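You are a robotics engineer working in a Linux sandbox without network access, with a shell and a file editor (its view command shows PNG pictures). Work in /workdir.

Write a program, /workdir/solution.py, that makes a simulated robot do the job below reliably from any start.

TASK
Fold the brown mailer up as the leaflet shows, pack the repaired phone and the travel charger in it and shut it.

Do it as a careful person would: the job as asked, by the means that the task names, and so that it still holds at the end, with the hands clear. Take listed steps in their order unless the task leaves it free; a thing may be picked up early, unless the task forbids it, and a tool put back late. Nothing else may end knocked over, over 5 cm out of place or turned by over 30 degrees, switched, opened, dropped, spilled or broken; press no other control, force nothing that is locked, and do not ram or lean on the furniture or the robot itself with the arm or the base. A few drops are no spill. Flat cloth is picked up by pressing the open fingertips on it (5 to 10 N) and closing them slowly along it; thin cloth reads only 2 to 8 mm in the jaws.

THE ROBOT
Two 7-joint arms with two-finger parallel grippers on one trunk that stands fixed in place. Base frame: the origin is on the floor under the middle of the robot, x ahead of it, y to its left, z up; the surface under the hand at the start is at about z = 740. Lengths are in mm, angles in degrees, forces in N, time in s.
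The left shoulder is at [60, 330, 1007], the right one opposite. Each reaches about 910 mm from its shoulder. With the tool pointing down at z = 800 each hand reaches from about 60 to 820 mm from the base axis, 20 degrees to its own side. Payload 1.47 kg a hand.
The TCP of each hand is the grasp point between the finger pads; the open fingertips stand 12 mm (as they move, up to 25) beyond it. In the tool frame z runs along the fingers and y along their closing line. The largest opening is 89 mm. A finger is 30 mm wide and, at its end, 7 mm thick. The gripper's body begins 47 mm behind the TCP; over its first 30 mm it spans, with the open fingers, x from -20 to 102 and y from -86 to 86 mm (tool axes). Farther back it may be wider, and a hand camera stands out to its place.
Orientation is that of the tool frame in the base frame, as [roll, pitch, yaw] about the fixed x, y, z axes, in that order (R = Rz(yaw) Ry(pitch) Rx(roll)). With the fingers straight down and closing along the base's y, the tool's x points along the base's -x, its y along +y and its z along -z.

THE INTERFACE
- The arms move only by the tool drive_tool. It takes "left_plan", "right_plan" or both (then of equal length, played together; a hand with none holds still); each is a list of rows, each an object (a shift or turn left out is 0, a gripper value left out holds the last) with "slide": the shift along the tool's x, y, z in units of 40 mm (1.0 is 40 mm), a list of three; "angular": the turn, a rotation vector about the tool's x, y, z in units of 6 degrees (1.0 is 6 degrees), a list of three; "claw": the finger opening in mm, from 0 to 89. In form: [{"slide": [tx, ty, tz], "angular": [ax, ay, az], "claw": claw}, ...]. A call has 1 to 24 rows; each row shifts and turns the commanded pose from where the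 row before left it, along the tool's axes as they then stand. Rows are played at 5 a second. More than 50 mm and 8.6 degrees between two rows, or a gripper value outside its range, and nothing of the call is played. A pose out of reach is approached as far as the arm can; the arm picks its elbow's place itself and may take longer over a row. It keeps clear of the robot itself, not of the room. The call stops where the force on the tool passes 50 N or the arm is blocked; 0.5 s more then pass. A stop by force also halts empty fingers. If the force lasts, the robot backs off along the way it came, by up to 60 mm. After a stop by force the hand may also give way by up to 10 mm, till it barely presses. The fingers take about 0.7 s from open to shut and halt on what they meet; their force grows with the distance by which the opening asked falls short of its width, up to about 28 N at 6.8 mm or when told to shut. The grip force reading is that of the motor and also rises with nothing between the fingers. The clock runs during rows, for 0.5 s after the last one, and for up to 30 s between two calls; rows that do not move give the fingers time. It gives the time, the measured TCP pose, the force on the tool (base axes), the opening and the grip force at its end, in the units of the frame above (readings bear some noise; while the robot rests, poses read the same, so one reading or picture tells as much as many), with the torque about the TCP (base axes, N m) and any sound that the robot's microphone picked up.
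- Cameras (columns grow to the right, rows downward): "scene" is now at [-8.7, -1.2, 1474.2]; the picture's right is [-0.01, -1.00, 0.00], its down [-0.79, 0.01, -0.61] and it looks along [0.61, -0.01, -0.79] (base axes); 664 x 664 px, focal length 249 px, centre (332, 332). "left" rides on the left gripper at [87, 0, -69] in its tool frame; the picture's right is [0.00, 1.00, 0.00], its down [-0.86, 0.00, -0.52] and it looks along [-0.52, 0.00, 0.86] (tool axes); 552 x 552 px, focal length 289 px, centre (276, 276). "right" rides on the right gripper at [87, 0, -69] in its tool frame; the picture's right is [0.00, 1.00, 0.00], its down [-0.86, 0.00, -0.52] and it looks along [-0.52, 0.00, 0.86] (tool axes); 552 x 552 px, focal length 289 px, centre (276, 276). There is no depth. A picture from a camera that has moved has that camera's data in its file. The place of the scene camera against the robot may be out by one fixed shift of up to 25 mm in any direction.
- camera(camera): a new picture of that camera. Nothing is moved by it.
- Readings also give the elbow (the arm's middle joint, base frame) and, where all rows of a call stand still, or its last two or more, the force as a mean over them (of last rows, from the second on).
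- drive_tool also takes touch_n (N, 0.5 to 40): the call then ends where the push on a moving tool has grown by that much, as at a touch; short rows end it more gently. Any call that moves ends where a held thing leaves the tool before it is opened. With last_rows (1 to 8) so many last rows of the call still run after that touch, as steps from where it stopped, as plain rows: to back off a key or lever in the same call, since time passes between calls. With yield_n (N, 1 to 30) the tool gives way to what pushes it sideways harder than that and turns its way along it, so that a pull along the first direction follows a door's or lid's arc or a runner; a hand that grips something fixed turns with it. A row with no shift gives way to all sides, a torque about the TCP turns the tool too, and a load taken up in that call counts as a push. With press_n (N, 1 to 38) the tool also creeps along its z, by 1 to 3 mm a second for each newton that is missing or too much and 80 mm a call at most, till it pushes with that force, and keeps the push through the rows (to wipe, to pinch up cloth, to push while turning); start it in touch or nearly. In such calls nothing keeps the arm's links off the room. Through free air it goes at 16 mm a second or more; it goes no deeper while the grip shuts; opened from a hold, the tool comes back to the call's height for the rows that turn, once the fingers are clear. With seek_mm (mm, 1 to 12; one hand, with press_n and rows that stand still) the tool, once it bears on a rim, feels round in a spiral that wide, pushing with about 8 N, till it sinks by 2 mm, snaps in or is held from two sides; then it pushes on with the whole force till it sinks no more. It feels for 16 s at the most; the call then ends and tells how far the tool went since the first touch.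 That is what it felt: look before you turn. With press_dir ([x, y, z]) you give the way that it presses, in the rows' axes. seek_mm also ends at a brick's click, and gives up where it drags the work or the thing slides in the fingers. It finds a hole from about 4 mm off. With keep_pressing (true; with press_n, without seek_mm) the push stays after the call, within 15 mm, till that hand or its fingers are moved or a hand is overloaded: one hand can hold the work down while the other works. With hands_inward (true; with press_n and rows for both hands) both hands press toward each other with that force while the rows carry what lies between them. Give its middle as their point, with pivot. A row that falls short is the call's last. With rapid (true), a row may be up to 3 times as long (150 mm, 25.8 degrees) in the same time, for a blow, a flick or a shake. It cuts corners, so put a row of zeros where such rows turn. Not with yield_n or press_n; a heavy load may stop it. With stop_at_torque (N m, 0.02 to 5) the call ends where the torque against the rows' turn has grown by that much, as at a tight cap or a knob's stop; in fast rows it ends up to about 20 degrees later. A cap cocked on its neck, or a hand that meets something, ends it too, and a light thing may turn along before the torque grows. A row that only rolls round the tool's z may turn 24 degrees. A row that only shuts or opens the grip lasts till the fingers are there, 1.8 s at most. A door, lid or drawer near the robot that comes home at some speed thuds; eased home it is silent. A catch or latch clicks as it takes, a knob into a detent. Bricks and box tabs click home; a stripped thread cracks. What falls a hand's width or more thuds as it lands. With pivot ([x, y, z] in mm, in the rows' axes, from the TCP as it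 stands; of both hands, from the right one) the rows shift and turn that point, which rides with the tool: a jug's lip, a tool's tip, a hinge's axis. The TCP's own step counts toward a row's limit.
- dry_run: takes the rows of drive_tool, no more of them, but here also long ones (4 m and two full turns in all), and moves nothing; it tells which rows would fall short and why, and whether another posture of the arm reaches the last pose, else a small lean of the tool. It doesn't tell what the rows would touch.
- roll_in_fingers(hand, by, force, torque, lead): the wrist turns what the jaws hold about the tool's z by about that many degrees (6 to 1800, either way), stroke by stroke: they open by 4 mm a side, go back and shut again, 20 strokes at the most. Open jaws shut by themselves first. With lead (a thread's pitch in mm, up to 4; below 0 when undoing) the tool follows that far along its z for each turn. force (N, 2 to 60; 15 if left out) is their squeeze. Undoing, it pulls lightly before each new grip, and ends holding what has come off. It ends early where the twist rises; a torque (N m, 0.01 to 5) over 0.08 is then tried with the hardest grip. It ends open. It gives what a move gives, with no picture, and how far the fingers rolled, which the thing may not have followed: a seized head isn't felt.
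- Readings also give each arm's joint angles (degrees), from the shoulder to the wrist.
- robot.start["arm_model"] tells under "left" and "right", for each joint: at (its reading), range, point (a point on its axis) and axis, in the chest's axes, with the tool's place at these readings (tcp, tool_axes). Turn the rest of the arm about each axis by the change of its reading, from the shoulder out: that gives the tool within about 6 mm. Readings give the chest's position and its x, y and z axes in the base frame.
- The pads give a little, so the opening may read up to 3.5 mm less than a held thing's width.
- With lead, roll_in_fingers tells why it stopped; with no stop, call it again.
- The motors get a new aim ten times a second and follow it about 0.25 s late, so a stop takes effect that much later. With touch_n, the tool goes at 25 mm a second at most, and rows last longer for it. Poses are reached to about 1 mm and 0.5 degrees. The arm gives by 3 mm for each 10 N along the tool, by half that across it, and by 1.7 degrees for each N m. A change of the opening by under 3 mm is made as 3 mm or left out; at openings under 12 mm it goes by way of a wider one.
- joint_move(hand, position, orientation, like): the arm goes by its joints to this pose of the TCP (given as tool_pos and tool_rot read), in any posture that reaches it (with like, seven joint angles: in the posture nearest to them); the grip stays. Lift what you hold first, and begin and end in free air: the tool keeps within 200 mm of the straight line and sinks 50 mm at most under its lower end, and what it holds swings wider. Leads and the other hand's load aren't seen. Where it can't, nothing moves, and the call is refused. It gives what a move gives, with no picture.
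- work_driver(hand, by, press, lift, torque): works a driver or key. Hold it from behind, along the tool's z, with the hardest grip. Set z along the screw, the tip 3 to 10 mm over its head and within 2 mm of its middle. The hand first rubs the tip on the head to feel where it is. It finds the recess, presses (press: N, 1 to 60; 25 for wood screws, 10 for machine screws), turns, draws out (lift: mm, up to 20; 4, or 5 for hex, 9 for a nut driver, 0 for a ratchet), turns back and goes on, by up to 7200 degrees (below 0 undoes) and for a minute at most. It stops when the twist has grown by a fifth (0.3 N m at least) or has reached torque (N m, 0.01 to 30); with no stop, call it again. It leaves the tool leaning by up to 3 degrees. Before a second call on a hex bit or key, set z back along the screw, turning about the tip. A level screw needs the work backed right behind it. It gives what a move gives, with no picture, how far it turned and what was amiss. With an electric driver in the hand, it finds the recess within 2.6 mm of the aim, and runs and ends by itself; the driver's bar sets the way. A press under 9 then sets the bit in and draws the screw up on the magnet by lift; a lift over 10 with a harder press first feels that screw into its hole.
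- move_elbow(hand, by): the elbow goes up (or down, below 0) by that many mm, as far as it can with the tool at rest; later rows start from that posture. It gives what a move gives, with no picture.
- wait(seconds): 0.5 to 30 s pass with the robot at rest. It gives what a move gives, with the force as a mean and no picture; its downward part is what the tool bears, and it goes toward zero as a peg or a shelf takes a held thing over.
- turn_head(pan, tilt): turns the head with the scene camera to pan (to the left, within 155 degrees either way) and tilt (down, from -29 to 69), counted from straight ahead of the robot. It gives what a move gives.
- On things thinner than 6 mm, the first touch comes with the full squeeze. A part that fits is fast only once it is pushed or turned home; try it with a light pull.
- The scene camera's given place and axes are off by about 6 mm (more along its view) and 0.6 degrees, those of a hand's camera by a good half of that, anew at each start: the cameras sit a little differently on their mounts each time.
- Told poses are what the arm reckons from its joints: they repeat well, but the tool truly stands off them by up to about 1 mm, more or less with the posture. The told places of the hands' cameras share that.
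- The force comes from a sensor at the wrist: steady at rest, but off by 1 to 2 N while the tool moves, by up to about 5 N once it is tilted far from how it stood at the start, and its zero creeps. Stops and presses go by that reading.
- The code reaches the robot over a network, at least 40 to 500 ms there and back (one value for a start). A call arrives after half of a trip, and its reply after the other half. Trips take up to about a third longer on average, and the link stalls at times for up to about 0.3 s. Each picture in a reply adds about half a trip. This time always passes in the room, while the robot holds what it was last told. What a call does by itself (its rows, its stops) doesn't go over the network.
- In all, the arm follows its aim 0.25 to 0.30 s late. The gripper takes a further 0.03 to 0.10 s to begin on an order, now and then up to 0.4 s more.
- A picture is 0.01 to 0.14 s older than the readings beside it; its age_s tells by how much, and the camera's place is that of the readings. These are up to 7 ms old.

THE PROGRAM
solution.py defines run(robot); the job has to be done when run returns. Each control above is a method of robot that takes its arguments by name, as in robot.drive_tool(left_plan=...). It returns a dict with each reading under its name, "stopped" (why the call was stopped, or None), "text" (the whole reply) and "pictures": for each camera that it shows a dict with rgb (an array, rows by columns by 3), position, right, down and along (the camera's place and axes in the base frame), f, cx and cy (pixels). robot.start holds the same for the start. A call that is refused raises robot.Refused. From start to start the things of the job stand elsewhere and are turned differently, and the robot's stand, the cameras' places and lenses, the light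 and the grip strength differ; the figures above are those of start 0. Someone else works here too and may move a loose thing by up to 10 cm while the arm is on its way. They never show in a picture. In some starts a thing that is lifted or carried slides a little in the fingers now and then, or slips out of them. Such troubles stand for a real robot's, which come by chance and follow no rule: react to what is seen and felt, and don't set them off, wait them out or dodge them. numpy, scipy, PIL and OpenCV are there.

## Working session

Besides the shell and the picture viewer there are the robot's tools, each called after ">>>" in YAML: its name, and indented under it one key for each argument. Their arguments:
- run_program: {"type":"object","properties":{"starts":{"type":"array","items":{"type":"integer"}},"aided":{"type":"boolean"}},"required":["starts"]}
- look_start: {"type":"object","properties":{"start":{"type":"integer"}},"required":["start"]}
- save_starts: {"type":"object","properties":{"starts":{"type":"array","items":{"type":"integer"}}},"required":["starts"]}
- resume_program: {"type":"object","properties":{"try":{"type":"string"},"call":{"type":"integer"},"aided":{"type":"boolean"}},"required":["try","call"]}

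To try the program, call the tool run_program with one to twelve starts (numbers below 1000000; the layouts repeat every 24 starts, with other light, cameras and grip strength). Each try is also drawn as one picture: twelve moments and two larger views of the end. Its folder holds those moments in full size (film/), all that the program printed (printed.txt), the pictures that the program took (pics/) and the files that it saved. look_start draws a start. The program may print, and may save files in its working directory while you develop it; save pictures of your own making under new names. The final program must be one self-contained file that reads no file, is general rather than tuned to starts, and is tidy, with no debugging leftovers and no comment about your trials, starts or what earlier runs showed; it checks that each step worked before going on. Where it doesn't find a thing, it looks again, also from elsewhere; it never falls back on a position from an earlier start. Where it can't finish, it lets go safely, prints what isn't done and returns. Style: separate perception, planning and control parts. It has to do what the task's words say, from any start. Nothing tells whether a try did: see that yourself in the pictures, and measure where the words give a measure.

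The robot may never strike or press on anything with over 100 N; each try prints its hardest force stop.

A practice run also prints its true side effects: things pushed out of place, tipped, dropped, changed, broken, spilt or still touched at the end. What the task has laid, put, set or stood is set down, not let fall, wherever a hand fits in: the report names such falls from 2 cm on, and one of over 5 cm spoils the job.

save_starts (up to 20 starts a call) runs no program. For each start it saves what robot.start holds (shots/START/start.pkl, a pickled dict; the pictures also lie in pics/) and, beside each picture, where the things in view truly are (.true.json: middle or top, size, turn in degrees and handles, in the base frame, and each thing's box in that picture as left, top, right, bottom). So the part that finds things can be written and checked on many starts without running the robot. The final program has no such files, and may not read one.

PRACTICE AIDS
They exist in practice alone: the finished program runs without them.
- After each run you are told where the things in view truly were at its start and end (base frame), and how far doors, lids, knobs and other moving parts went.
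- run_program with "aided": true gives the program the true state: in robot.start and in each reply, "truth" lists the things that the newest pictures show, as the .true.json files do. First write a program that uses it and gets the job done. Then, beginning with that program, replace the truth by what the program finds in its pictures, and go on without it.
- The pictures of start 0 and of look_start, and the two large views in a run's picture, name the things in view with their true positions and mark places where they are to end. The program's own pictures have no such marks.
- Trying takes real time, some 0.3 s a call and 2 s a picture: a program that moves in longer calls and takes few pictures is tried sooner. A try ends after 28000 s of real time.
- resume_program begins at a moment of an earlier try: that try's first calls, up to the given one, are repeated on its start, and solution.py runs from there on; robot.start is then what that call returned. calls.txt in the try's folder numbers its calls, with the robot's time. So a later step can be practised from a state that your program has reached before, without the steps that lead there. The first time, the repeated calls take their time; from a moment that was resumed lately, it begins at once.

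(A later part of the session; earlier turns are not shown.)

>>> run_program:
  starts: [0,1,4,6,7,10,14,15]
  aided: true

```text
start 0: the program ran to its end; ended at 1591 s after 787 calls; force stops 0; side effects: none; picture: runs/074_start0/film.png
truly, at the start (base frame, mm): brown mailer middle [533.0, 178.0, 741.0], turned 130.0 degrees; repaired phone middle [510.0, -195.0, 748.0], turned 122.0 degrees; brown mailer inside top [530.0, 175.0, 743.0], turned 130.0 degrees; travel charger middle [642.0, -246.0, 750.0], turned -57.0 degrees; brown mailer front wall middle [599.0, 234.0, 741.0], turned to 0.0 degrees (shut 90.0, open 0.0); brown mailer left front ear middle [676.0, 141.0, 741.0], turned to -0.0 degrees (shut 90.0, open 0.0); brown mailer right front ear middle [521.0, 325.0, 741.0], turned to -0.0 degrees (shut 90.0, open 0.0); brown mailer left outer wall middle [616.0, 79.0, 741.0], turned to -0.0 degrees (shut 90.0, open 0.0); brown mailer right outer wall middle [450.0, 276.0, 741.0], turned to -0.0 degrees (shut 90.0, open 0.0); brown mailer back wall middle [466.0, 121.0, 741.0], turned to -0.0 degrees (shut 90.0, open 0.0); brown mailer left wall top middle [638.0, 53.0, 741.0], turned to 0.0 degrees (shut 90.0, open 0.0); brown mailer left lid wing middle [472.0, -18.0, 741.0], turned to 0.0 degrees (shut 90.0, open 0.0); brown mailer right wall top middle [428.0, 302.0, 741.0], turned to 0.0 degrees (shut 90.0, open 0.0); brown mailer left back ear middle [545.0, 31.0, 741.0], turned to 0.0 degrees (shut 90.0, open 0.0); brown mailer right back ear middle [390.0, 214.0, 741.0], turned to 0.0 degrees (shut 90.0, open 0.0); brown mailer left inner wall middle [660.0, 28.0, 741.0], turned to 0.0 degrees (shut 90.0, open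 0.0)
truly, at the end (base frame, mm): brown mailer right wall top middle [452.0, -92.0, 803.0], turned to 80.6 degrees (shut 90.0, open 0.0); brown mailer right outer wall middle [452.0, -96.0, 772.0], turned to 89.6 degrees (shut 90.0, open 0.0); brown mailer right inner wall middle [452.0, -88.0, 774.0], turned to 98.7 degrees (shut 90.0, open 0.0); brown mailer left wall top middle [452.0, 98.0, 803.0], turned to 80.5 degrees (shut 90.0, open 0.0); brown mailer left outer wall middle [452.0, 101.0, 772.0], turned to 89.6 degrees (shut 90.0, open 0.0); brown mailer left inner wall middle [452.0, 94.0, 774.0], turned to 98.7 degrees (shut 90.0, open 0.0); brown mailer left lid wing middle [453.0, 90.0, 778.0], turned to 89.0 degrees (shut 90.0, open 0.0); brown mailer lid middle [452.0, 3.0, 800.0], turned to 91.1 degrees (shut 90.0, open 0.0); brown mailer front wall middle [395.0, 3.0, 772.0], turned to 89.2 degrees (shut 90.0, open 0.0); key sheet middle [533.0, 650.0, 756.0], turned -93.0 degrees; parts board middle [635.0, 690.0, 746.0], turned -90.0 degrees; display module middle [533.0, 742.0, 755.0], turned -87.0 degrees
truly, parts that move: brown mailer front wall turns from 90 (shut) to 0 (open) degrees: 0 at the start, 0 to 140.4 on the way, 89.2 at the end; brown mailer left front ear turns from 90 (shut) to 0 (open) degrees: -0 at the start, -11.5 to 147.6 on the way, 89.5 at the end; brown mailer right front ear turns from 90 (shut) to 0 (open) degrees: -0 at the start, -11.5 to 146.1 on the way, 89.5 at the end; brown mailer left outer wall turns from 90 (shut) to 0 (open) degrees: -0 at the start, -0 to 90.4 on the way, 89.6 at the end; brown mailer right outer wall turns from 90 (shut) to 0 (open) degrees: -0 at the start, -0 to 90.4 on the way,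 89.6 at the end; brown mailer back wall turns from 90 (shut) to 0 (open) degrees: -0 at the start, -0 to 102.9 on the way, 91.2 at the end; brown mailer left wall top turns from 90 (shut) to 0 (open) degrees: 0 at the start, -0.2 to 99.3 on the way, 80.5 at the end; brown mailer left lid wing turns from 90 (shut) to 0 (open) degrees: 0 at the start, 0 to 149.3 on the way, 89 at the end
0 find the mailer: 
13 measure the mailer: 
47 find the phone and the charger: 
165 bring the mailer to the hands: 
181 loosen the back wall: B=19
234 raise the back wall: B=80
275 loosen the front wall: 
315 loosen the front wall: 
342 loosen the front wall: F=45
368 raise the front wall: F=83
387 fold the right ears in: B=72 F=76 RBE=86 RFE=87
430 fold the left ears in: LBE=85 LFE=87
475 set the front wall upright: F=84
494 roll the right wall in: B=89 F=89 RBE=90 RFE=90 RO=90 RT=80 RI=99
542 roll the left wall in: LBE=90 LO=90 LT=80 LI=99
585 fold the left wing in: LW=88
622 fold the right wing in: RW=88
661 fold the tuck flap: L=-42 T=86
686 pack the phone and the charger: 
719 pack the phone and the charger: 
746 shut the lid: L=88
The mailer is packed and shut.
787 calls, 2180 s

start 1: the program ran to its end; ended at 1661 s after 797 calls; force stops 0; side effects: none; picture: runs/074_start1/film.png
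truly, at the start (base frame, mm): brown mailer middle [632.0, 253.0, 741.0], turned 73.0 degrees; repaired phone middle [464.0, -83.0, 748.0], turned -96.0 degrees; brown mailer inside top [628.0, 254.0, 743.0], turned 73.0 degrees; travel charger middle [638.0, -163.0, 750.0], turned 82.0 degrees; brown mailer left lid wing middle [435.0, 198.0, 741.0], turned to 0.0 degrees (shut 90.0, open 0.0); brown mailer lid middle [466.0, 302.0, 741.0], turned to -0.0 degrees (shut 90.0, open 0.0); brown mailer tuck flap middle [388.0, 326.0, 741.0], turned to -0.0 degrees (shut 90.0, open 0.0); brown mailer left back ear middle [515.0, 163.0, 741.0], turned to 0.0 degrees (shut 90.0, open 0.0); brown mailer back wall middle [548.0, 278.0, 741.0], turned to -0.0 degrees (shut 90.0, open 0.0); brown mailer right lid wing middle [497.0, 408.0, 741.0], turned to 0.0 degrees (shut 90.0, open 0.0); brown mailer left outer wall middle [595.0, 130.0, 741.0], turned to -0.0 degrees (shut 90.0, open 0.0); brown mailer left wall top middle [585.0, 97.0, 741.0], turned to 0.0 degrees (shut 90.0, open 0.0); brown mailer left inner wall middle [576.0, 65.0, 741.0], turned to 0.0 degrees (shut 90.0, open 0.0); brown mailer right back ear middle [584.0, 393.0, 741.0], turned to 0.0 degrees (shut 90.0, open 0.0)
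truly, at the end (base frame, mm): brown mailer right wall top middle [449.0, -99.0, 803.0], turned to 81.1 degrees (shut 90.0, open 0.0); brown mailer right outer wall middle [449.0, -102.0, 772.0], turned to 89.6 degrees (shut 90.0, open 0.0); brown mailer right inner wall middle [449.0, -95.0, 774.0], turned to 98.1 degrees (shut 90.0, open 0.0); brown mailer left wall top middle [444.0, 92.0, 803.0], turned to 80.5 degrees (shut 90.0, open 0.0); brown mailer left outer wall middle [444.0, 95.0, 772.0], turned to 89.6 degrees (shut 90.0, open 0.0); brown mailer left inner wall middle [444.0, 88.0, 774.0], turned to 98.8 degrees (shut 90.0, open 0.0); brown mailer lid middle [447.0, -3.0, 800.0], turned to 91.1 degrees (shut 90.0, open 0.0); brown mailer front wall middle [389.0, -5.0, 772.0], turned to 89.2 degrees (shut 90.0, open 0.0); key sheet middle [533.0, 600.0, 756.0], turned -93.0 degrees; parts board middle [635.0, 640.0, 746.0], turned -90.0 degrees; display module middle [533.0, 692.0, 755.0], turned -87.0 degrees; white battery middle [731.0, 614.0, 756.0], turned -87.0 degrees; leaflet middle [890.0, -229.0, 873.0], turned -84.0 degrees
truly, parts that move: brown mailer left lid wing turns from 90 (shut) to 0 (open) degrees: 0 at the start, -0.1 to 150.1 on the way, 89 at the end; brown mailer lid turns from 90 (shut) to 0 (open) degrees: -0 at the start, -74 to 91.2 on the way, 91.1 at the end; brown mailer tuck flap turns from 90 (shut) to 0 (open) degrees: -0 at the start, -0 to 142.7 on the way, 88.5 at the end; brown mailer left back ear turns from 90 (shut) to 0 (open) degrees: 0 at the start, -4.7 to 144.5 on the way, 89.5 at the end; brown mailer back wall turns from 90 (shut) to 0 (open) degrees: -0 at the start, -0 to 102.8 on the way, 91.2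 at the end; brown mailer right lid wing turns from 90 (shut) to 0 (open) degrees: 0 at the start, 0 to 144.1 on the way, 89 at the end; brown mailer left outer wall turns from 90 (shut) to 0 (open) degrees: -0 at the start, -0 to 90.1 on the way, 89.6 at the end; brown mailer left wall top turns from 90 (shut) to 0 (open) degrees: 0 at the start, -0.2 to 99.1 on the way, 80.5 at the end
0 find the mailer: 
13 measure the mailer: 
48 find the phone and the charger: 
207 bring the mailer to the hands: 
223 loosen the back wall: B=19
280 raise the back wall: B=79
323 loosen the front wall: F=45
363 raise the front wall: F=83
382 fold the right ears in: B=73 F=76 RBE=83 RFE=86
424 fold the left ears in: LBE=85 LFE=85
468 set the front wall upright: F=83
487 roll the right wall in: B=89 F=89 RBE=90 RFE=90 RO=90 RT=80 RI=99
536 roll the left wall in: LBE=90 LFE=90 LO=90 LT=80 LI=99
581 fold the left wing in: LW=88
617 fold the right wing in: RW=85
656 fold the tuck flap: L=-43 T=86
680 pack the phone and the charger: 
Trouble while trying to pack the phone and the charger: the fingers came down on the charger.
715 pack the phone and the charger: 
732 pack the phone and the charger: 
756 shut the lid: L=90
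The mailer is packed and shut.
797 calls, 2212 s

start 4: the program ran to its end; ended at 1199 s after 629 calls; force stops 0; side effects: none; picture: runs/074_start4/film.png
truly, at the start (base frame, mm): brown mailer middle [612.0, 110.0, 741.0], turned 50.0 degrees; repaired phone middle [668.0, -153.0, 748.0], turned 25.0 degrees; brown mailer inside top [609.0, 113.0, 743.0], turned 50.0 degrees; travel charger middle [818.0, -129.0, 750.0], turned -115.0 degrees; brown mailer lid middle [481.0, 222.0, 741.0], turned to -0.0 degrees (shut 90.0, open 0.0); brown mailer back wall middle [546.0, 167.0, 741.0], turned to -0.0 degrees (shut 90.0, open 0.0); brown mailer tuck flap middle [419.0, 275.0, 741.0], turned to -0.0 degrees (shut 90.0, open 0.0); brown mailer right lid wing middle [552.0, 306.0, 741.0], turned to 0.0 degrees (shut 90.0, open 0.0); brown mailer left lid wing middle [410.0, 139.0, 741.0], turned to 0.0 degrees (shut 90.0, open 0.0); brown mailer right back ear middle [625.0, 257.0, 741.0], turned to 0.0 degrees (shut 90.0, open 0.0); brown mailer left back ear middle [469.0, 75.0, 741.0], turned to 0.0 degrees (shut 90.0, open 0.0); brown mailer left inner wall middle [485.0, -39.0, 741.0], turned to 0.0 degrees (shut 90.0, open 0.0); brown mailer left wall top middle [507.0, -14.0, 741.0], turned to 0.0 degrees (shut 90.0, open 0.0); brown mailer left outer wall middle [529.0, 12.0, 741.0], turned to -0.0 degrees (shut 90.0, open 0.0); brown mailer right outer wall middle [696.0, 209.0, 741.0], turned to -0.0 degrees (shut 90.0, open 0.0); brown mailer left front ear middle [600.0, -36.0, 741.0], turned to -0.0 degrees (shut 90.0, open 0.0)
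truly, at the end (base frame, mm): brown mailer middle [468.0, -9.0, 741.0], turned -91.0 degrees; repaired phone middle [654.0, -211.0, 748.0], turned 90.0 degrees; brown mailer inside top [472.0, -9.0, 743.0], turned -91.0 degrees; travel charger middle [674.0, -318.0, 750.0], turned -121.0 degrees; brown mailer left inner wall middle [472.0, 187.0, 744.0], turned to 0.7 degrees (shut 90.0, open 0.0); brown mailer right lid wing middle [533.0, -120.0, 858.0], turned to 0.6 degrees (shut 90.0, open 0.0); brown mailer left lid wing middle [537.0, 99.0, 858.0], turned to -0.2 degrees (shut 90.0, open 0.0); brown mailer left wall top middle [471.0, 154.0, 742.0], turned to 1.0 degrees (shut 90.0, open 0.0); brown mailer right wall top middle [466.0, -104.0, 803.0], turned to 78.5 degrees (shut 90.0, open 0.0); brown mailer left outer wall middle [470.0, 120.0, 742.0], turned to 0.7 degrees (shut 90.0, open 0.0); brown mailer left back ear middle [505.0, 88.0, 773.0], turned to 84.8 degrees (shut 90.0, open 0.0); brown mailer left front ear middle [435.0, 88.0, 773.0], turned to 86.6 degrees (shut 90.0, open 0.0); brown mailer right outer wall middle [466.0, -107.0, 772.0], turned to 89.6 degrees (shut 90.0, open 0.0); brown mailer right front ear middle [431.0, -103.0, 773.0], turned to 89.5 degrees (shut 90.0, open 0.0); brown mailer right inner wall middle [466.0, -100.0, 774.0], turned to 100.7 degrees (shut 90.0, open 0.0); brown mailer right back ear middle [501.0, -105.0, 773.0], turned to 89.5 degrees (shut 90.0, open 0.0)
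truly, parts that move: brown mailer lid turns from 90 (shut) to 0 (open) degrees: -0 at the start, -0.6 to 14.9 on the way, 3 at the end; brown mailer back wall turns from 90 (shut) to 0 (open) degrees: -0 at the start, -0 to 103.4 on the way, 83.1 at the end; brown mailer tuck flap turns from 90 (shut) to 0 (open) degrees: -0 at the start, -0 to 1.3 on the way, 1.1 at the end; brown mailer right lid wing turns from 90 (shut) to 0 (open) degrees: 0 at the start, 0 to 0.7 on the way, 0.6 at the end; brown mailer left lid wing turns from 90 (shut) to 0 (open) degrees: 0 at the start, -0.6 to 0.6 on the way, -0.2 at the end; brown mailer right back ear turns from 90 (shut) to 0 (open) degrees: 0 at the start, -1.1 to 141.8 on the way, 89.5 at the end; brown mailer left back ear turns from 90 (shut) to 0 (open) degrees: 0 at the start, -3.8 to 143.9 on the way, 84.8 at the end; brown mailer left inner wall turns from 90 (shut) to 0 (open) degrees: 0 at the start, 0 to 0.8 on the way, 0.7 at the end
0 find the mailer: 
17 measure the mailer: 
50 find the phone and the charger: 
Trouble while trying to bring the mailer to the hands: the charger is not to be seen.
Trouble while trying to bring the mailer to the hands: the charger is not to be seen.
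Trouble while trying to bring the mailer to the hands: the charger is not to be seen.
225 bring the mailer to the hands: 
245 loosen the back wall: B=19
299 raise the back wall: B=79
345 loosen the front wall: F=44
386 raise the front wall: F=82
405 fold the right ears in: B=74 F=75 RBE=84 RFE=85
447 fold the left ears in: LBE=85 LFE=86
492 set the front wall upright: F=83
511 roll the right wall in: B=84
560 roll the right wall in: 
592 roll the right wall in: 
Not done: roll the right wall in; roll the left wall in; fold the left wing in; fold the right wing in; fold the tuck flap; pack the phone and the charger; shut the lid.
629 calls, 1548 s

start 6: the program ran to its end; ended at 1746 s after 789 calls; force stops 0; side effects: none; picture: runs/074_start6/film.png
truly, at the start (base frame, mm): brown mailer middle [436.0, 89.0, 741.0], turned 153.0 degrees; repaired phone middle [682.0, -110.0, 748.0], turned -14.0 degrees; brown mailer inside top [434.0, 85.0, 743.0], turned 153.0 degrees; travel charger middle [586.0, -128.0, 750.0], turned 127.0 degrees; brown mailer left front ear middle [582.0, 110.0, 741.0], turned to -0.0 degrees (shut 90.0, open 0.0); brown mailer front wall middle [476.0, 166.0, 741.0], turned to 0.0 degrees (shut 90.0, open 0.0); brown mailer left outer wall middle [551.0, 30.0, 741.0], turned to -0.0 degrees (shut 90.0, open 0.0); brown mailer right front ear middle [369.0, 220.0, 741.0], turned to -0.0 degrees (shut 90.0, open 0.0); brown mailer left wall top middle [581.0, 14.0, 741.0], turned to 0.0 degrees (shut 90.0, open 0.0); brown mailer left inner wall middle [611.0, -1.0, 741.0], turned to 0.0 degrees (shut 90.0, open 0.0); brown mailer left lid wing middle [454.0, -115.0, 741.0], turned to 0.0 degrees (shut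 90.0, open 0.0); brown mailer tuck flap middle [320.0, -137.0, 741.0], turned to -0.0 degrees (shut 90.0, open 0.0); brown mailer lid middle [357.0, -65.0, 741.0], turned to -0.0 degrees (shut 90.0, open 0.0); brown mailer right outer wall middle [322.0, 148.0, 741.0], turned to -0.0 degrees (shut 90.0, open 0.0); brown mailer left back ear middle [504.0, -42.0, 741.0], turned to 0.0 degrees (shut 90.0, open 0.0); brown mailer back wall middle [396.0, 11.0, 741.0], turned to -0.0 degrees (shut 90.0, open 0.0)
truly, at the end (base frame, mm): brown mailer right wall top middle [439.0, -91.0, 803.0], turned to 81.1 degrees (shut 90.0, open 0.0); brown mailer right outer wall middle [439.0, -94.0, 772.0], turned to 89.6 degrees (shut 90.0, open 0.0); brown mailer right inner wall middle [439.0, -87.0, 774.0], turned to 98.1 degrees (shut 90.0, open 0.0); brown mailer left wall top middle [443.0, 99.0, 803.0], turned to 80.4 degrees (shut 90.0, open 0.0); brown mailer left outer wall middle [443.0, 103.0, 772.0], turned to 89.6 degrees (shut 90.0, open 0.0); brown mailer left inner wall middle [443.0, 95.0, 774.0], turned to 98.8 degrees (shut 90.0, open 0.0); brown mailer lid middle [441.0, 4.0, 800.0], turned to 91.1 degrees (shut 90.0, open 0.0); brown mailer front wall middle [384.0, 5.0, 772.0], turned to 89.2 degrees (shut 90.0, open 0.0); key sheet middle [583.0, 650.0, 756.0], turned -93.0 degrees
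truly, parts that move: brown mailer left front ear turns from 90 (shut) to 0 (open) degrees: -0 at the start, -14 to 143.9 on the way, 89.5 at the end; brown mailer front wall turns from 90 (shut) to 0 (open) degrees: 0 at the start, 0 to 141.6 on the way, 89.2 at the end; brown mailer left outer wall turns from 90 (shut) to 0 (open) degrees: -0 at the start, -0 to 90.3 on the way, 89.6 at the end; brown mailer right front ear turns from 90 (shut) to 0 (open) degrees: -0 at the start, -14 to 144.5 on the way, 89.5 at the end; brown mailer left wall top turns from 90 (shut) to 0 (open) degrees: 0 at the start, -0.2 to 99.4 on the way, 80.4 at the end; brown mailer left inner wall turns from 90 (shut) to 0 (open) degrees: 0 at the start, 0 to 109.5 on the way, 98.8 at the end; brown mailer left lid wing turns from 90 (shut) to 0 (open) degrees: 0 at the start, -0.2 to 147.1 on the way, 89 at the end; brown mailer tuck flap turns from 90 (shut) to 0 (open) degrees: -0 at the start, -0 to 142.7 on the way, 88.5 at the end
0 find the mailer: 
13 measure the mailer: 
46 find the phone and the charger: 
188 bring the mailer to the hands: 
204 loosen the back wall: B=19
260 raise the back wall: B=80
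304 loosen the front wall: F=46
346 raise the front wall: F=84
364 fold the right ears in: B=73 F=76 RBE=85 RFE=85
407 fold the left ears in: LBE=84 LFE=85
451 set the front wall upright: F=84
470 roll the right wall in: B=89 F=89 RBE=90 RFE=90 RO=90 RT=80 RI=99
515 roll the left wall in: LBE=90 LFE=90 LO=90 LT=80 LI=99
559 fold the left wing in: LW=88
595 fold the right wing in: RW=87
635 fold the tuck flap: L=-43 T=86
659 pack the phone and the charger: 
692 pack the phone and the charger: 
717 shut the lid: L=41
756 shut the lid: L=88
The mailer is packed and shut.
789 calls, 2320 s

start 7: the program ran to its end; ended at 1508 s after 786 calls; force stops 0; side effects: none; picture: runs/074_start7/film.png
truly, at the start (base frame, mm): brown mailer middle [639.0, 150.0, 741.0], turned 92.0 degrees; repaired phone middle [558.0, -204.0, 748.0], turned -59.0 degrees; brown mailer inside top [635.0, 150.0, 743.0], turned 92.0 degrees; travel charger middle [534.0, -80.0, 750.0], turned 42.0 degrees; brown mailer right lid wing middle [463.0, 255.0, 741.0], turned to 0.0 degrees (shut 90.0, open 0.0); brown mailer tuck flap middle [385.0, 144.0, 741.0], turned to -0.0 degrees (shut 90.0, open 0.0); brown mailer lid middle [466.0, 146.0, 741.0], turned to -0.0 degrees (shut 90.0, open 0.0); brown mailer right back ear middle [550.0, 268.0, 741.0], turned to 0.0 degrees (shut 90.0, open 0.0); brown mailer back wall middle [552.0, 148.0, 741.0], turned to -0.0 degrees (shut 90.0, open 0.0); brown mailer left lid wing middle [469.0, 36.0, 741.0], turned to 0.0 degrees (shut 90.0, open 0.0); brown mailer left back ear middle [556.0, 28.0, 741.0], turned to 0.0 degrees (shut 90.0, open 0.0); brown mailer right outer wall middle [635.0, 279.0, 741.0], turned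 to -0.0 degrees (shut 90.0, open 0.0); brown mailer left inner wall middle [644.0, -46.0, 741.0], turned to 0.0 degrees (shut 90.0, open 0.0); brown mailer right wall top middle [634.0, 313.0, 741.0], turned to 0.0 degrees (shut 90.0, open 0.0); brown mailer left wall top middle [643.0, -12.0, 741.0], turned to 0.0 degrees (shut 90.0, open 0.0); brown mailer right inner wall middle [634.0, 346.0, 741.0], turned to 0.0 degrees (shut 90.0, open 0.0)
truly, at the end (base frame, mm): brown mailer right wall top middle [439.0, -95.0, 803.0], turned to 80.9 degrees (shut 90.0, open 0.0); brown mailer right outer wall middle [439.0, -98.0, 772.0], turned to 89.6 degrees (shut 90.0, open 0.0); brown mailer right inner wall middle [439.0, -91.0, 774.0], turned to 98.4 degrees (shut 90.0, open 0.0); brown mailer left wall top middle [441.0, 95.0, 803.0], turned to 80.4 degrees (shut 90.0, open 0.0); brown mailer left outer wall middle [441.0, 99.0, 772.0], turned to 89.6 degrees (shut 90.0, open 0.0); key sheet middle [533.0, 550.0, 756.0], turned -93.0 degrees; brown mailer left inner wall middle [441.0, 92.0, 774.0], turned to 98.8 degrees (shut 90.0, open 0.0); brown mailer lid middle [440.0, 0.0, 800.0], turned to 91.1 degrees (shut 90.0, open 0.0); brown mailer front wall middle [383.0, 1.0, 772.0], turned to 89.2 degrees (shut 90.0, open 0.0); display module middle [533.0, 642.0, 755.0], turned -87.0 degrees; parts board middle [635.0, 590.0, 746.0], turned -90.0 degrees; white battery middle [731.0, 564.0, 756.0], turned -87.0 degrees; leaflet middle [859.0, -273.0, 873.0], turned -91.0 degrees
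truly, parts that move: brown mailer right lid wing turns from 90 (shut) to 0 (open) degrees: 0 at the start, 0 to 150.4 on the way, 89.6 at the end; brown mailer tuck flap turns from 90 (shut) to 0 (open) degrees: -0 at the start, -0 to 142.5 on the way, 88.5 at the end; brown mailer lid turns from 90 (shut) to 0 (open) degrees: -0 at the start, -71.6 to 91.2 on the way, 91.1 at the end; brown mailer right back ear turns from 90 (shut) to 0 (open) degrees: 0 at the start, -1 to 145.5 on the way, 89.5 at the end; brown mailer back wall turns from 90 (shut) to 0 (open) degrees: -0 at the start, -0 to 102.6 on the way, 91.2 at the end; brown mailer left lid wing turns from 90 (shut) to 0 (open) degrees: 0 at the start, -0.3 to 146.7 on the way, 89 at the end; brown mailer left back ear turns from 90 (shut) to 0 (open) degrees: 0 at the start, -4.9 to 141.4 on the way, 89.5 at the end; brown mailer right outer wall turns from 90 (shut) to 0 (open) degrees: -0 at the start, -0 to 90.4 on the way, 89.6 at the end
0 find the mailer: 
16 measure the mailer: 
50 find the phone and the charger: 
Trouble while trying to bring the mailer to the hands: the charger is not to be seen.
Trouble while trying to bring the mailer to the hands: the right hand was stopped: right hand out of reach, approached as far as the arm can: row 3 (row 3: the arm is stretched; short by 21.0 mm and 0.0 degrees).
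Trouble while trying to let go: the right hand was stopped: right hand out of reach, approached as far as the arm can: row 1 (row 1: the arm is stretched; short by 10.0 mm and 0.0 degrees).
215 bring the mailer to the hands: 
231 loosen the back wall: B=19
288 raise the back wall: B=80
332 loosen the front wall: F=45
372 raise the front wall: F=84
391 fold the right ears in: B=71 F=77 RBE=85 RFE=86
433 fold the left ears in: LBE=84 LFE=86
478 set the front wall upright: F=84
497 roll the right wall in: B=89 F=89 RBE=90 RFE=90 RO=90 RT=80 RI=99
542 roll the left wall in: LBE=90 LFE=90 LO=90 LT=80 LI=99
587 fold the left wing in: LW=87
623 fold the right wing in: RW=88
663 fold the tuck flap: L=-43 T=86
687 pack the phone and the charger: 
722 pack the phone and the charger: 
746 shut the lid: L=89
The mailer is packed and shut.
786 calls, 2076 s

start 10: the program ran to its end; ended at 873 s after 403 calls; force stops 0; side effects: none; picture: runs/074_start10/film.png
truly, at the start (base frame, mm): brown mailer middle [638.0, 250.0, 741.0], turned 89.0 degrees; repaired phone middle [514.0, -142.0, 748.0], turned -24.0 degrees; brown mailer inside top [634.0, 250.0, 743.0], turned 89.0 degrees; travel charger middle [747.0, -53.0, 750.0], turned -27.0 degrees; brown mailer tuck flap middle [384.0, 256.0, 741.0], turned to -0.0 degrees (shut 90.0, open 0.0); brown mailer lid middle [466.0, 254.0, 741.0], turned to -0.0 degrees (shut 90.0, open 0.0); brown mailer right lid wing middle [467.0, 364.0, 741.0], turned to 0.0 degrees (shut 90.0, open 0.0); brown mailer left lid wing middle [463.0, 145.0, 741.0], turned to 0.0 degrees (shut 90.0, open 0.0); brown mailer back wall middle [551.0, 252.0, 741.0], turned to -0.0 degrees (shut 90.0, open 0.0); brown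 mailer right back ear middle [555.0, 372.0, 741.0], turned to 0.0 degrees (shut 90.0, open 0.0); brown mailer left back ear middle [550.0, 132.0, 741.0], turned to 0.0 degrees (shut 90.0, open 0.0); brown mailer right outer wall middle [641.0, 379.0, 741.0], turned to -0.0 degrees (shut 90.0, open 0.0); brown mailer left outer wall middle [635.0, 121.0, 741.0], turned to -0.0 degrees (shut 90.0, open 0.0); brown mailer right wall top middle [641.0, 413.0, 741.0], turned to 0.0 degrees (shut 90.0, open 0.0); brown mailer left wall top middle [634.0, 88.0, 741.0], turned to 0.0 degrees (shut 90.0, open 0.0)
truly, at the end (base frame, mm): brown mailer middle [446.0, -7.0, 741.0], turned -89.0 degrees; repaired phone middle [581.0, -239.0, 748.0], turned -24.0 degrees; brown mailer inside top [450.0, -7.0, 743.0], turned -89.0 degrees; travel charger middle [671.0, -300.0, 750.0], turned -24.0 degrees; brown mailer left lid wing middle [524.0, 104.0, 856.0], turned to 0.2 degrees (shut 90.0, open 0.0); brown mailer left inner wall middle [442.0, 189.0, 742.0], turned to 0.0 degrees (shut 90.0, open 0.0); brown mailer left wall top middle [443.0, 156.0, 742.0], turned to -0.0 degrees (shut 90.0, open 0.0); brown mailer right lid wing middle [528.0, -115.0, 856.0], turned to 0.3 degrees (shut 90.0, open 0.0); brown mailer left back ear middle [507.0, 114.0, 770.0], turned to -0.9 degrees (shut 90.0, open 0.0); brown mailer left front ear middle [383.0, 112.0, 770.0], turned to -1.1 degrees (shut 90.0, open 0.0); brown mailer right inner wall middle [449.0, -203.0, 742.0], turned to 0.0 degrees (shut 90.0, open 0.0); brown mailer left outer wall middle [443.0, 122.0, 742.0], turned to 0.0 degrees (shut 90.0, open 0.0); brown mailer right wall top middle [449.0, -169.0, 742.0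], turned to -0.1 degrees (shut 90.0, open 0.0); brown mailer right front ear middle [387.0, -128.0, 770.0], turned to -1.1 degrees (shut 90.0, open 0.0); brown mailer right back ear middle [511.0, -125.0, 770.0], turned to -0.9 degrees (shut 90.0, open 0.0); brown mailer right outer wall middle [448.0, -136.0, 742.0], turned to 0.0 degrees (shut 90.0, open 0.0)
truly, parts that move: brown mailer tuck flap turns from 90 (shut) to 0 (open) degrees: -0 at the start, -0 to 1.4 on the way, 1.4 at the end; brown mailer lid turns from 90 (shut) to 0 (open) degrees: -0 at the start, -0.4 to 14.7 on the way, 0.9 at the end; brown mailer right lid wing turns from 90 (shut) to 0 (open) degrees: 0 at the start, 0 to 0.3 on the way, 0.3 at the end; brown mailer left lid wing turns from 90 (shut) to 0 (open) degrees: 0 at the start, 0 to 0.2 on the way, 0.2 at the end; brown mailer back wall turns from 90 (shut) to 0 (open) degrees: -0 at the start, -0 to 102.9 on the way, 77.5 at the end; brown mailer right back ear turns from 90 (shut) to 0 (open) degrees: 0 at the start, -1 to 0.1 on the way, -0.9 at the end; brown mailer left back ear turns from 90 (shut) to 0 (open) degrees: 0 at the start, -4.8 to 0.1 on the way, -0.9 at the end; brown mailer right outer wall turns from 90 (shut) to 0 (open) degrees: -0 at the start, -0 to 2.5 on the way, 0 at the end
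0 find the mailer: 
13 measure the mailer: 
48 find the phone and the charger: 
184 bring the mailer to the hands: 
200 loosen the back wall: B=20
257 raise the back wall: B=79
301 loosen the front wall: F=45
341 raise the front wall: F=74
360 raise the front wall: 
379 raise the front wall: 
Not done: raise the front wall; fold the right ears in; fold the left ears in; set the front wall upright; roll the right wall in; roll the left wall in; fold the left wing in; fold the right wing in; fold the tuck flap; pack the phone and the charger; shut the lid.
403 calls, 1099 s

start 14: the program ran to its end; ended at 1517 s after 742 calls; force stops 0; side effects: none; picture: runs/074_start14/film.png
truly, at the start (base frame, mm): brown mailer middle [600.0, 158.0, 741.0], turned -2.0 degrees; repaired phone middle [523.0, -145.0, 748.0], turned 114.0 degrees; brown mailer inside top [600.0, 162.0, 743.0], turned -2.0 degrees; travel charger middle [669.0, -191.0, 750.0], turned -179.0 degrees; brown mailer left inner wall middle [404.0, 166.0, 741.0], turned to 0.0 degrees (shut 90.0, open 0.0); brown mailer left wall top middle [437.0, 164.0, 741.0], turned to 0.0 degrees (shut 90.0, open 0.0); brown mailer left back ear middle [484.0, 248.0, 741.0], turned to 0.0 degrees (shut 90.0, open 0.0); brown mailer left outer wall middle [471.0, 163.0, 741.0], turned to -0.0 degrees (shut 90.0, open 0.0); brown mailer left lid wing middle [498.0, 335.0, 741.0], turned to 0.0 degrees (shut 90.0, open 0.0); brown mailer left front ear middle [477.0, 77.0, 741.0], turned to -0.0 degrees (shut 90.0, open 0.0); brown mailer back wall middle [604.0, 245.0, 741.0], turned to -0.0 degrees (shut 90.0, open 0.0); brown mailer lid middle [607.0, 330.0, 741.0], turned to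 -0.0 degrees (shut 90.0, open 0.0); brown mailer front wall middle [597.0, 71.0, 741.0], turned to 0.0 degrees (shut 90.0, open 0.0); brown mailer tuck flap middle [610.0, 412.0, 741.0], turned to -0.0 degrees (shut 90.0, open 0.0); brown mailer right back ear middle [723.0, 239.0, 741.0], turned to 0.0 degrees (shut 90.0, open 0.0)
truly, at the end (base frame, mm): brown mailer right wall top middle [444.0, -98.0, 802.0], turned to 93.6 degrees (shut 90.0, open 0.0); brown mailer right outer wall middle [444.0, -101.0, 772.0], turned to 89.6 degrees (shut 90.0, open 0.0); brown mailer right inner wall middle [443.0, -94.0, 772.0], turned to 85.7 degrees (shut 90.0, open 0.0); brown mailer right lid wing middle [444.0, -90.0, 778.0], turned to 89.0 degrees (shut 90.0, open 0.0); brown mailer left wall top middle [437.0, 92.0, 803.0], turned to 80.7 degrees (shut 90.0, open 0.0); brown mailer left outer wall middle [436.0, 96.0, 772.0], turned to 89.6 degrees (shut 90.0, open 0.0); brown mailer left inner wall middle [437.0, 88.0, 774.0], turned to 98.6 degrees (shut 90.0, open 0.0); brown mailer lid middle [440.0, -3.0, 800.0], turned to 91.0 degrees (shut 90.0, open 0.0); brown mailer front wall middle [383.0, -5.0, 772.0], turned to 89.2 degrees (shut 90.0, open 0.0); key sheet middle [583.0, 650.0, 756.0], turned -93.0 degrees
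truly, parts that move: brown mailer left inner wall turns from 90 (shut) to 0 (open) degrees: 0 at the start, 0 to 107.4 on the way, 98.6 at the end; brown mailer left wall top turns from 90 (shut) to 0 (open) degrees: 0 at the start, -0.2 to 99.3 on the way, 80.7 at the end; brown mailer left back ear turns from 90 (shut) to 0 (open) degrees: 0 at the start, -5.1 to 144.9 on the way, 89.5 at the end; brown mailer left outer wall turns from 90 (shut) to 0 (open) degrees: -0 at the start, -0 to 90.3 on the way, 89.6 at the end; brown mailer left lid wing turns from 90 (shut) to 0 (open) degrees: 0 at the start, -0.1 to 149.7 on the way, 89 at the end; brown mailer left front ear turns from 90 (shut) to 0 (open) degrees: -0 at the start, -8.3 to 142.3 on the way, 89.5 at the end; brown mailer back wall turns from 90 (shut) to 0 (open) degrees: -0 at the start, -0 to 103.1 on the way, 91.2 at the end; brown mailer lid turns from 90 (shut) to 0 (open) degrees: -0 at the start, -73.2 to 91.2 on the way, 91 at the end
0 find the mailer: 
13 measure the mailer: 
48 find the phone and the charger: 
139 bring the mailer to the hands: 
158 loosen the back wall: B=20
214 raise the back wall: B=79
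257 loosen the front wall: F=44
297 raise the front wall: F=82
316 fold the right ears in: B=74 F=76 RBE=83 RFE=86
357 fold the left ears in: LBE=86 LFE=84
403 set the front wall upright: F=83
422 roll the right wall in: B=89 F=89 RBE=90 RFE=90 RO=90 RT=80 RI=99
468 roll the left wall in: LBE=90 LFE=90 LO=90 LT=80 LI=99
511 fold the left wing in: LW=88
547 fold the right wing in: RW=86
587 fold the tuck flap: L=-43 T=86
611 pack the phone and the charger: 
645 pack the phone and the charger: 
668 shut the lid: L=37
707 shut the lid: L=88 T=89
The mailer is packed and shut.
742 calls, 2069 s

start 15: the program ran to its end; ended at 1385 s after 736 calls; force stops 0; side effects: none; picture: runs/074_start15/film.png
truly, at the start (base frame, mm): brown mailer middle [589.0, 95.0, 741.0], turned 13.0 degrees; repaired phone middle [648.0, -198.0, 748.0], turned 149.0 degrees; brown mailer inside top [588.0, 99.0, 743.0], turned 13.0 degrees; travel charger middle [540.0, -352.0, 750.0], turned 40.0 degrees; brown mailer left back ear middle [453.0, 153.0, 741.0], turned to 0.0 degrees (shut 90.0, open 0.0); brown mailer left lid wing middle [444.0, 240.0, 741.0], turned to 0.0 degrees (shut 90.0, open 0.0); brown mailer left outer wall middle [463.0, 67.0, 741.0], turned to -0.0 degrees (shut 90.0, open 0.0); brown mailer left wall top middle [430.0, 60.0, 741.0], turned to 0.0 degrees (shut 90.0, open 0.0); brown mailer left inner wall middle [397.0, 52.0, 741.0], turned to 0.0 degrees (shut 90.0, open 0.0); brown mailer back wall middle [570.0, 180.0, 741.0], turned to -0.0 degrees (shut 90.0, open 0.0); brown mailer lid middle [551.0, 264.0, 741.0], turned to -0.0 degrees (shut 90.0, open 0.0); brown mailer left front ear middle [491.0, -14.0, 741.0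], turned to -0.0 degrees (shut 90.0, open 0.0); brown mailer tuck flap middle [533.0, 343.0, 741.0], turned to -0.0 degrees (shut 90.0, open 0.0); brown mailer front wall middle [608.0, 11.0, 741.0], turned to 0.0 degrees (shut 90.0, open 0.0); brown mailer right lid wing middle [658.0, 288.0, 741.0], turned to 0.0 degrees (shut 90.0, open 0.0); brown mailer right back ear middle [687.0, 205.0, 741.0], turned to 0.0 degrees (shut 90.0, open 0.0)
truly, at the end (base frame, mm): brown mailer right wall top middle [439.0, -100.0, 802.0], turned to 92.1 degrees (shut 90.0, open 0.0); brown mailer right outer wall middle [439.0, -104.0, 772.0], turned to 89.6 degrees (shut 90.0, open 0.0); brown mailer right inner wall middle [439.0, -97.0, 772.0], turned to 88.2 degrees (shut 90.0, open 0.0); brown mailer left wall top middle [441.0, 90.0, 803.0], turned to 80.4 degrees (shut 90.0, open 0.0); key sheet middle [583.0, 500.0, 756.0], turned -93.0 degrees; brown mailer left outer wall middle [441.0, 93.0, 772.0], turned to 89.6 degrees (shut 90.0, open 0.0); brown mailer left inner wall middle [441.0, 86.0, 774.0], turned to 98.9 degrees (shut 90.0, open 0.0); brown mailer lid middle [440.0, -5.0, 800.0], turned to 91.1 degrees (shut 90.0, open 0.0); brown mailer front wall middle [383.0, -4.0, 772.0], turned to 89.2 degrees (shut 90.0, open 0.0); display module middle [583.0, 592.0, 755.0], turned -87.0 degrees; parts board middle [685.0, 540.0, 746.0], turned -90.0 degrees; white battery middle [781.0, 514.0, 756.0], turned -87.0 degrees
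truly, parts that move: brown mailer left back ear turns from 90 (shut) to 0 (open) degrees: 0 at the start, -4.9 to 145.8 on the way, 89.5 at the end; brown mailer left lid wing turns from 90 (shut) to 0 (open) degrees: 0 at the start, -0.1 to 149.5 on the way, 89 at the end; brown mailer left outer wall turns from 90 (shut) to 0 (open) degrees: -0 at the start, -0 to 90.3 on the way, 89.6 at the end; brown mailer left wall top turns from 90 (shut) to 0 (open) degrees: 0 at the start, -0.2 to 99.4 on the way, 80.4 at the end; brown mailer left inner wall turns from 90 (shut) to 0 (open) degrees: 0 at the start, 0 to 109.6 on the way, 98.9 at the end; brown mailer back wall turns from 90 (shut) to 0 (open) degrees: -0 at the start, -0 to 102.9 on the way, 91.2 at the end; brown mailer lid turns from 90 (shut) to 0 (open) degrees: -0 at the start, -73.9 to 91.3 on the way, 91.1 at the end; brown mailer left front ear turns from 90 (shut) to 0 (open) degrees: -0 at the start, -13 to 144.5 on the way, 89.5 at the end
0 find the mailer: 
17 measure the mailer: 
51 find the phone and the charger: 
149 bring the mailer to the hands: 
165 loosen the back wall: B=19
219 raise the back wall: B=79
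263 loosen the front wall: F=45
304 raise the front wall: F=83
323 fold the right ears in: B=73 F=76 RBE=84 RFE=86
364 fold the left ears in: LBE=86 LFE=85
410 set the front wall upright: F=84
429 roll the right wall in: B=89 F=89 RBE=90 RFE=90 RO=90 RT=80 RI=99
474 roll the left wall in: LBE=90 LFE=90 LO=90 LT=80 LI=99
520 fold the left wing in: LW=88
556 fold the right wing in: RW=86
596 fold the tuck flap: L=-43 T=86
620 pack the phone and the charger: 
Trouble while trying to pack the phone and the charger: the charger is not to be seen.
655 pack the phone and the charger: 
671 pack the phone and the charger: 
695 shut the lid: L=89
The mailer is packed and shut.
736 calls, 1940 s
```

```bash
cd /workdir; awk '/=== roll the right/{n++} n==1' runs/074_start4/log.txt | grep -v joint | cut -c1-250 | head -44; echo; awk '/=== roll the right/{n++} n==2' runs/074_start4/log.txt | grep -E "roll_side|SEEN|TROUB" | grep -v joint | cut -c1-200 | head -20
```

```text
=== roll the right wall in (resume at 511)
512 t1021 roll_side:381 drive r[44.6 -7.7  8.1] w0 F[-0.1  0.8  8. ] L=2 box=(-0,-4,0) 
513 t1022 roll_side:381 drive r[ 44.9 -10.9   7.8] w0 F[-0.1  0.5  0.7] box=(1,-6,-1) 
514 t1025 roll_side:381 drive r[260.1  -9.7 150.4] w0 F[ 0.   0.4 -0.2]  
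515 t1027 hold_for_rolling:372 drive l[256.5 -27.7 180.7] w56 F[-0.  -0.2  0.1]  
518 t1032 hold_for_rolling:372 drive l[117.9  82.   83.3] w56 F[ 0.2 -0.2  0. ]  
519 t1034 hold_for_rolling:372 drive l[71.5 80.5 79.8] w56 F[-0.2 -0.2  0.3]  
520 t1036 hold_for_rolling:372 drive l[68.5 80.6 79.5] w16 F[-0.4  0.   0.4]  
521 t1037 hold_for_rolling:372 drive l[68.9 80.3 79.8] w3 F[-0.6 -0.3  1. ] B=70 L=3 box=(1,-5,-1) tilt=1 
522 t1038 hold_for_rolling:373 drive l[68.9 59.7 84.3] w3 F[-0.8  0.3  2.3] B=84 L=4 box=(2,-4,0) tilt=0 
523 t1039 hold_for_rolling:374 drive l[68.8 60.3 84.1] w3 F[0.  0.7 9. ]  
524 t1041 view_from:43 drive r[259.4  -5.9 161.7] w88 F[-0.2  0.1 -0.4] [lF[0 0 9]] L=5 
529 t1050 view_from:44 drive r[119.9 -39.1 189.8] w88 F[-0.6 -0.2  0. ] [lF[-1  1  8]]  
530 t1050 view:39 camer [lF[-1  1  8]]  
531 t1052 view_from:46 drive r[259.6 -10.5 190. ] w88 F[-0.3 -0.3 -0.2] [lF[1 0 9]]  
   SEEN 58 follow_mailer r [467.6  -6.4 -91.4] B=84 ERR [ 0.4 -1.3 -0.4] L-5 scnan cl0.74 (1.7s)
532 t1055 roll_side:385 drive r[254.7  -2.9 178.5] w0 F[-0.4 -0.1  0. ] [lF[0 1 9]] box=(-0,1,0) 
534 t1058 roll_side:386 drive r[259.1 -28.4  30.2] w0 F[-0.3 -0.5 -0.4] [lF[1 1 9]] B=84 
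535 t1058 roll_side:387 drive l[71.5 65.2 84. ] w3 F[-1.1 -0.1  1.4] L=4 
536 t1060 roll_side:389 drive l[ 86.   65.3 106.4] w3 F[-0.6 -0.1 -0.3] B=81 L=3 LO=2 LT=1 box=(-3,2,0) tilt=9 
537 t1061 roll_side:390 drive r[209.3 -27.9  20.2] w0 F[-0.4 -0.9 -0.5] [lF[-1  0  0]] LI=1 box=(-3,3,0) 
538 t1062 roll_side:391 drive l[72.2 65.2 84.5] w3 F[-0.1 -0.1  0.3] B=86 L=4 LO=1 RO=14 RT=7 RI=6 box=(-1,1,0) tilt=2 
539 t1063 roll_side:392 drive l[71.9 66.4 84. ] w3 F[ 3.2  0.3 11. ] L=5 RO=13 tilt=3 
540 t1064 roll_side:392 drive l[72.  66.3 84. ] w3 F[ 0.4  0.8 10.3]  
541 t1068 roll_side:394 drive r[ 96.5  -9.2 105.7] w0 F[ 0.8 -0.3  0.1] [lF[ 0  1 11]] RFE=89 RBE=89 RO=89 box=(-1,2,0) 
542 t1073 roll_side:395 drive r[82.1 -9.5 31. ] w43 F[-0.6  0.9  1.7] [lF[ 1  0 10]] F=84 B=84 LW=1 RFE=90 RBE=90 RO=90 RT=83 RI=56 box=(-1,1,-1) tilt=0 
543 t1076 roll_side:397 drive r[93.9 -9.8 13.1] w9 F[-3.6  2.4 -0.7] [lF[ 0  0 10]] LW=0 RT=71 RI=110 box=(-1,1,0) 
544 t1077 roll_side:400 drive r[94.  -9.8 13.1] w9 F[-3.6  2.4 -0.8] [lF[ 0  0 10]] RI=109 box=(-0,1,0) 
545 t1078 roll_side:400 drive r[94.  -9.8 13.1] w9 F[-3.4  2.1 -0.3] [lF[-1  0 10]]  
546 t1079 roll_side:403 drive r[94.1 -9.7 11.6] w9 F[-1.8  0.9  4.4] [lF[-1  0 10]] RT=74 RI=106 
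547 t1080 roll_side:403 drive r[94.1 -9.5  7. ] w9 F[-1.8  1.1  4.5] [lF[-1  1 10]] RT=75 RI=105 
548 t1081 roll_side:403 drive r[94.1 -9.2  3.2] w9 F[-1.1  0.8  5. ] [lF[-1  1 10]] RT=76 RI=104 
549 t1082 roll_side:403 drive r[94.  -9.6  2.7] w9 F[ 0.9 -1.4 12.1] [lF[-1  1 10]] RT=79 RI=101 
550 t1083 roll_side:403 drive r[93.8 -9.4  2.4] w10 F[ 4.2 -4.4 22.3] [lF[-1  1 10]] RT=80 
551 t1085 roll_side:403 drive r[93.2 -9.   1.9] w10 F[ 6.3 -7.3 32.6] [lF[-1  1  9]]  
552 t1086 look:56 drive r[ 96.2 -12.6   5.3] w10 F[-4.5  3.3 -1.3] [lF[-3 -1  9]] RT=79 box=(2,-2,-1) tilt=1 
553 t1087 look:56 drive r[ 96.5 -12.1   4.6] w9 F[1.5 0.9 0.5] [lF[-3 -1  9]] B=83 L=6 box=(2,-2,0) 
554 t1088 look:56 drive r[ 96.  -11.9   5.4] w35 F[-0.   1.3  0. ] [lF[-3  0  9]] RT=78 box=(2,-1,0) 
555 t1090 look:56 drive r[259.9 -20.  150. ] w35 F[ 0.3  0.8 -0.1] [lF[-3  0 10]] box=(1,-1,0) 
556 t1092 view_from:43 drive r[253.9  -8.3 162.3] w89 F[0.3 0.7 0. ] [lF[-3  0 10]]  
558 t1094 view_from:44 drive r[119.7 -39.4 191. ] w89 F[ 0.1 -0.3  0.2] [lF[-3  1 10]]  
559 t1094 view:39 camer [lF[-3  1 10]]  
560 t1096 view_from:46 drive r[260.8  -9.4 191. ] w89 F[-0.1 -0.3  0.3] [lF[-2  0 10]]  
   SEEN 59 follow_mailer r [466.6  -8.  -91.1]  ERR [ 1.  -0.4 -0.1] L-6 RFE-5 RBE-6 RO-90 RT-78 RI-101 scnan cl0.60 (0.3s)

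   SEEN 60 follow_mailer r [466.   -7.3 -91.3] B=83 ERR [ 0.4 -1.  -0.3] L-6 RFE-5 RBE-6 RO-90 RT-78 RI-101 scnan cl0.62 (1.7s)
565 t1104 roll_side:385 drive r[257.9  -8.3 178.6] w0 F[-0.2 -0.5 -0.1] [lF[-2  0 10]] box=(-0,1,0) 
567 t1106 roll_side:386 drive r[259.6 -28.1  30.4] w0 F[-0.4 -0.  -0.5] [lF[-3  0 10]]  
568 t1107 roll_side:387 drive l[71.4 66.6 84. ] w3 F[-1.5 -1.   1.8]  
569 t1109 roll_side:389 drive l[ 86.5  67.  104.4] w3 F[-1.  -0.3 -0.4] L=2 LO=2 box=(-4,5,0) tilt=9 
570 t1110 roll_side:390 drive r[210.3 -27.   20.6] w0 F[0.1 0.  0.1] [lF[-1  0 -1]] box=(-4,6,0) 
571 t1111 roll_side:391 drive l[72.9 67.1 84.3] w3 F[ 0.4 -0.3  2.3] B=84 L=4 LO=1 box=(-2,3,0) tilt=0 
572 t1112 roll_side:392 drive l[72.5 67.8 84. ] w3 F[ 2.  -0.1 11.9] L=5 
573 t1116 roll_side:394 drive r[ 96.9  -8.7 105.7] w0 F[ 0.1  0.5 -0.1] [lF[ 0  2 11]] B=83 
574 t1120 roll_side:395 drive r[83.2 -8.9 30.4] w45 F[ 0.4  1.6 -0.4] [lF[ 0  1 12]]  
575 t1124 roll_side:397 drive r[94.1 -9.4 12.7] w10 F[-2.8  2.4 -0.1] [lF[ 0  1 11]] RI=102 box=(-0,3,0) 
576 t1125 roll_side:400 drive r[94.2 -9.4 12.8] w10 F[-2.5  2.4 -0.1] [lF[-1  1 10]]  
577 t1125 roll_side:400 drive r[94.3 -9.4 12.8] w10 F[-2.1  2.3 -0.1] [lF[-1  1 11]]  
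578 t1126 roll_side:403 drive r[94.9 -8.5 10.9] w10 F[-1.1  0.9  4. ] [lF[-1  1 11]]  
579 t1128 roll_side:403 drive r[94.8 -7.9  7.4] w10 F[-1.   1.9  4.6] [lF[-1  1 11]] RT=79 
580 t1129 roll_side:403 drive r[94.7 -8.1  3.6] w10 F[-0.5  1.7  4.8] [lF[-1  1 11]]  
581 t1130 roll_side:403 drive r[94.6 -7.9  2.6] w10 F[ 1.8 -0.6 12.7] [lF[-1  1 11]] RI=101 
582 t1131 roll_side:403 drive r[94.4 -7.9  2.2] w10 F[ 4.8 -3.6 23.1] [lF[-1  1 10]]  
583 t1132 roll_side:403 drive r[94.  -7.9  2.1] w10 F[ 6.8 -5.7 30.9] [lF[-1  1 10]]  
   SEEN 61 follow_mailer r [466.1  -8.6 -91.3]  ERR [ 0.6 -0.9 -0.3] L-6 RFE-5 RBE-6 RO-90 RT-78 RI-101 scnan cl0.61 (0.3s)
```

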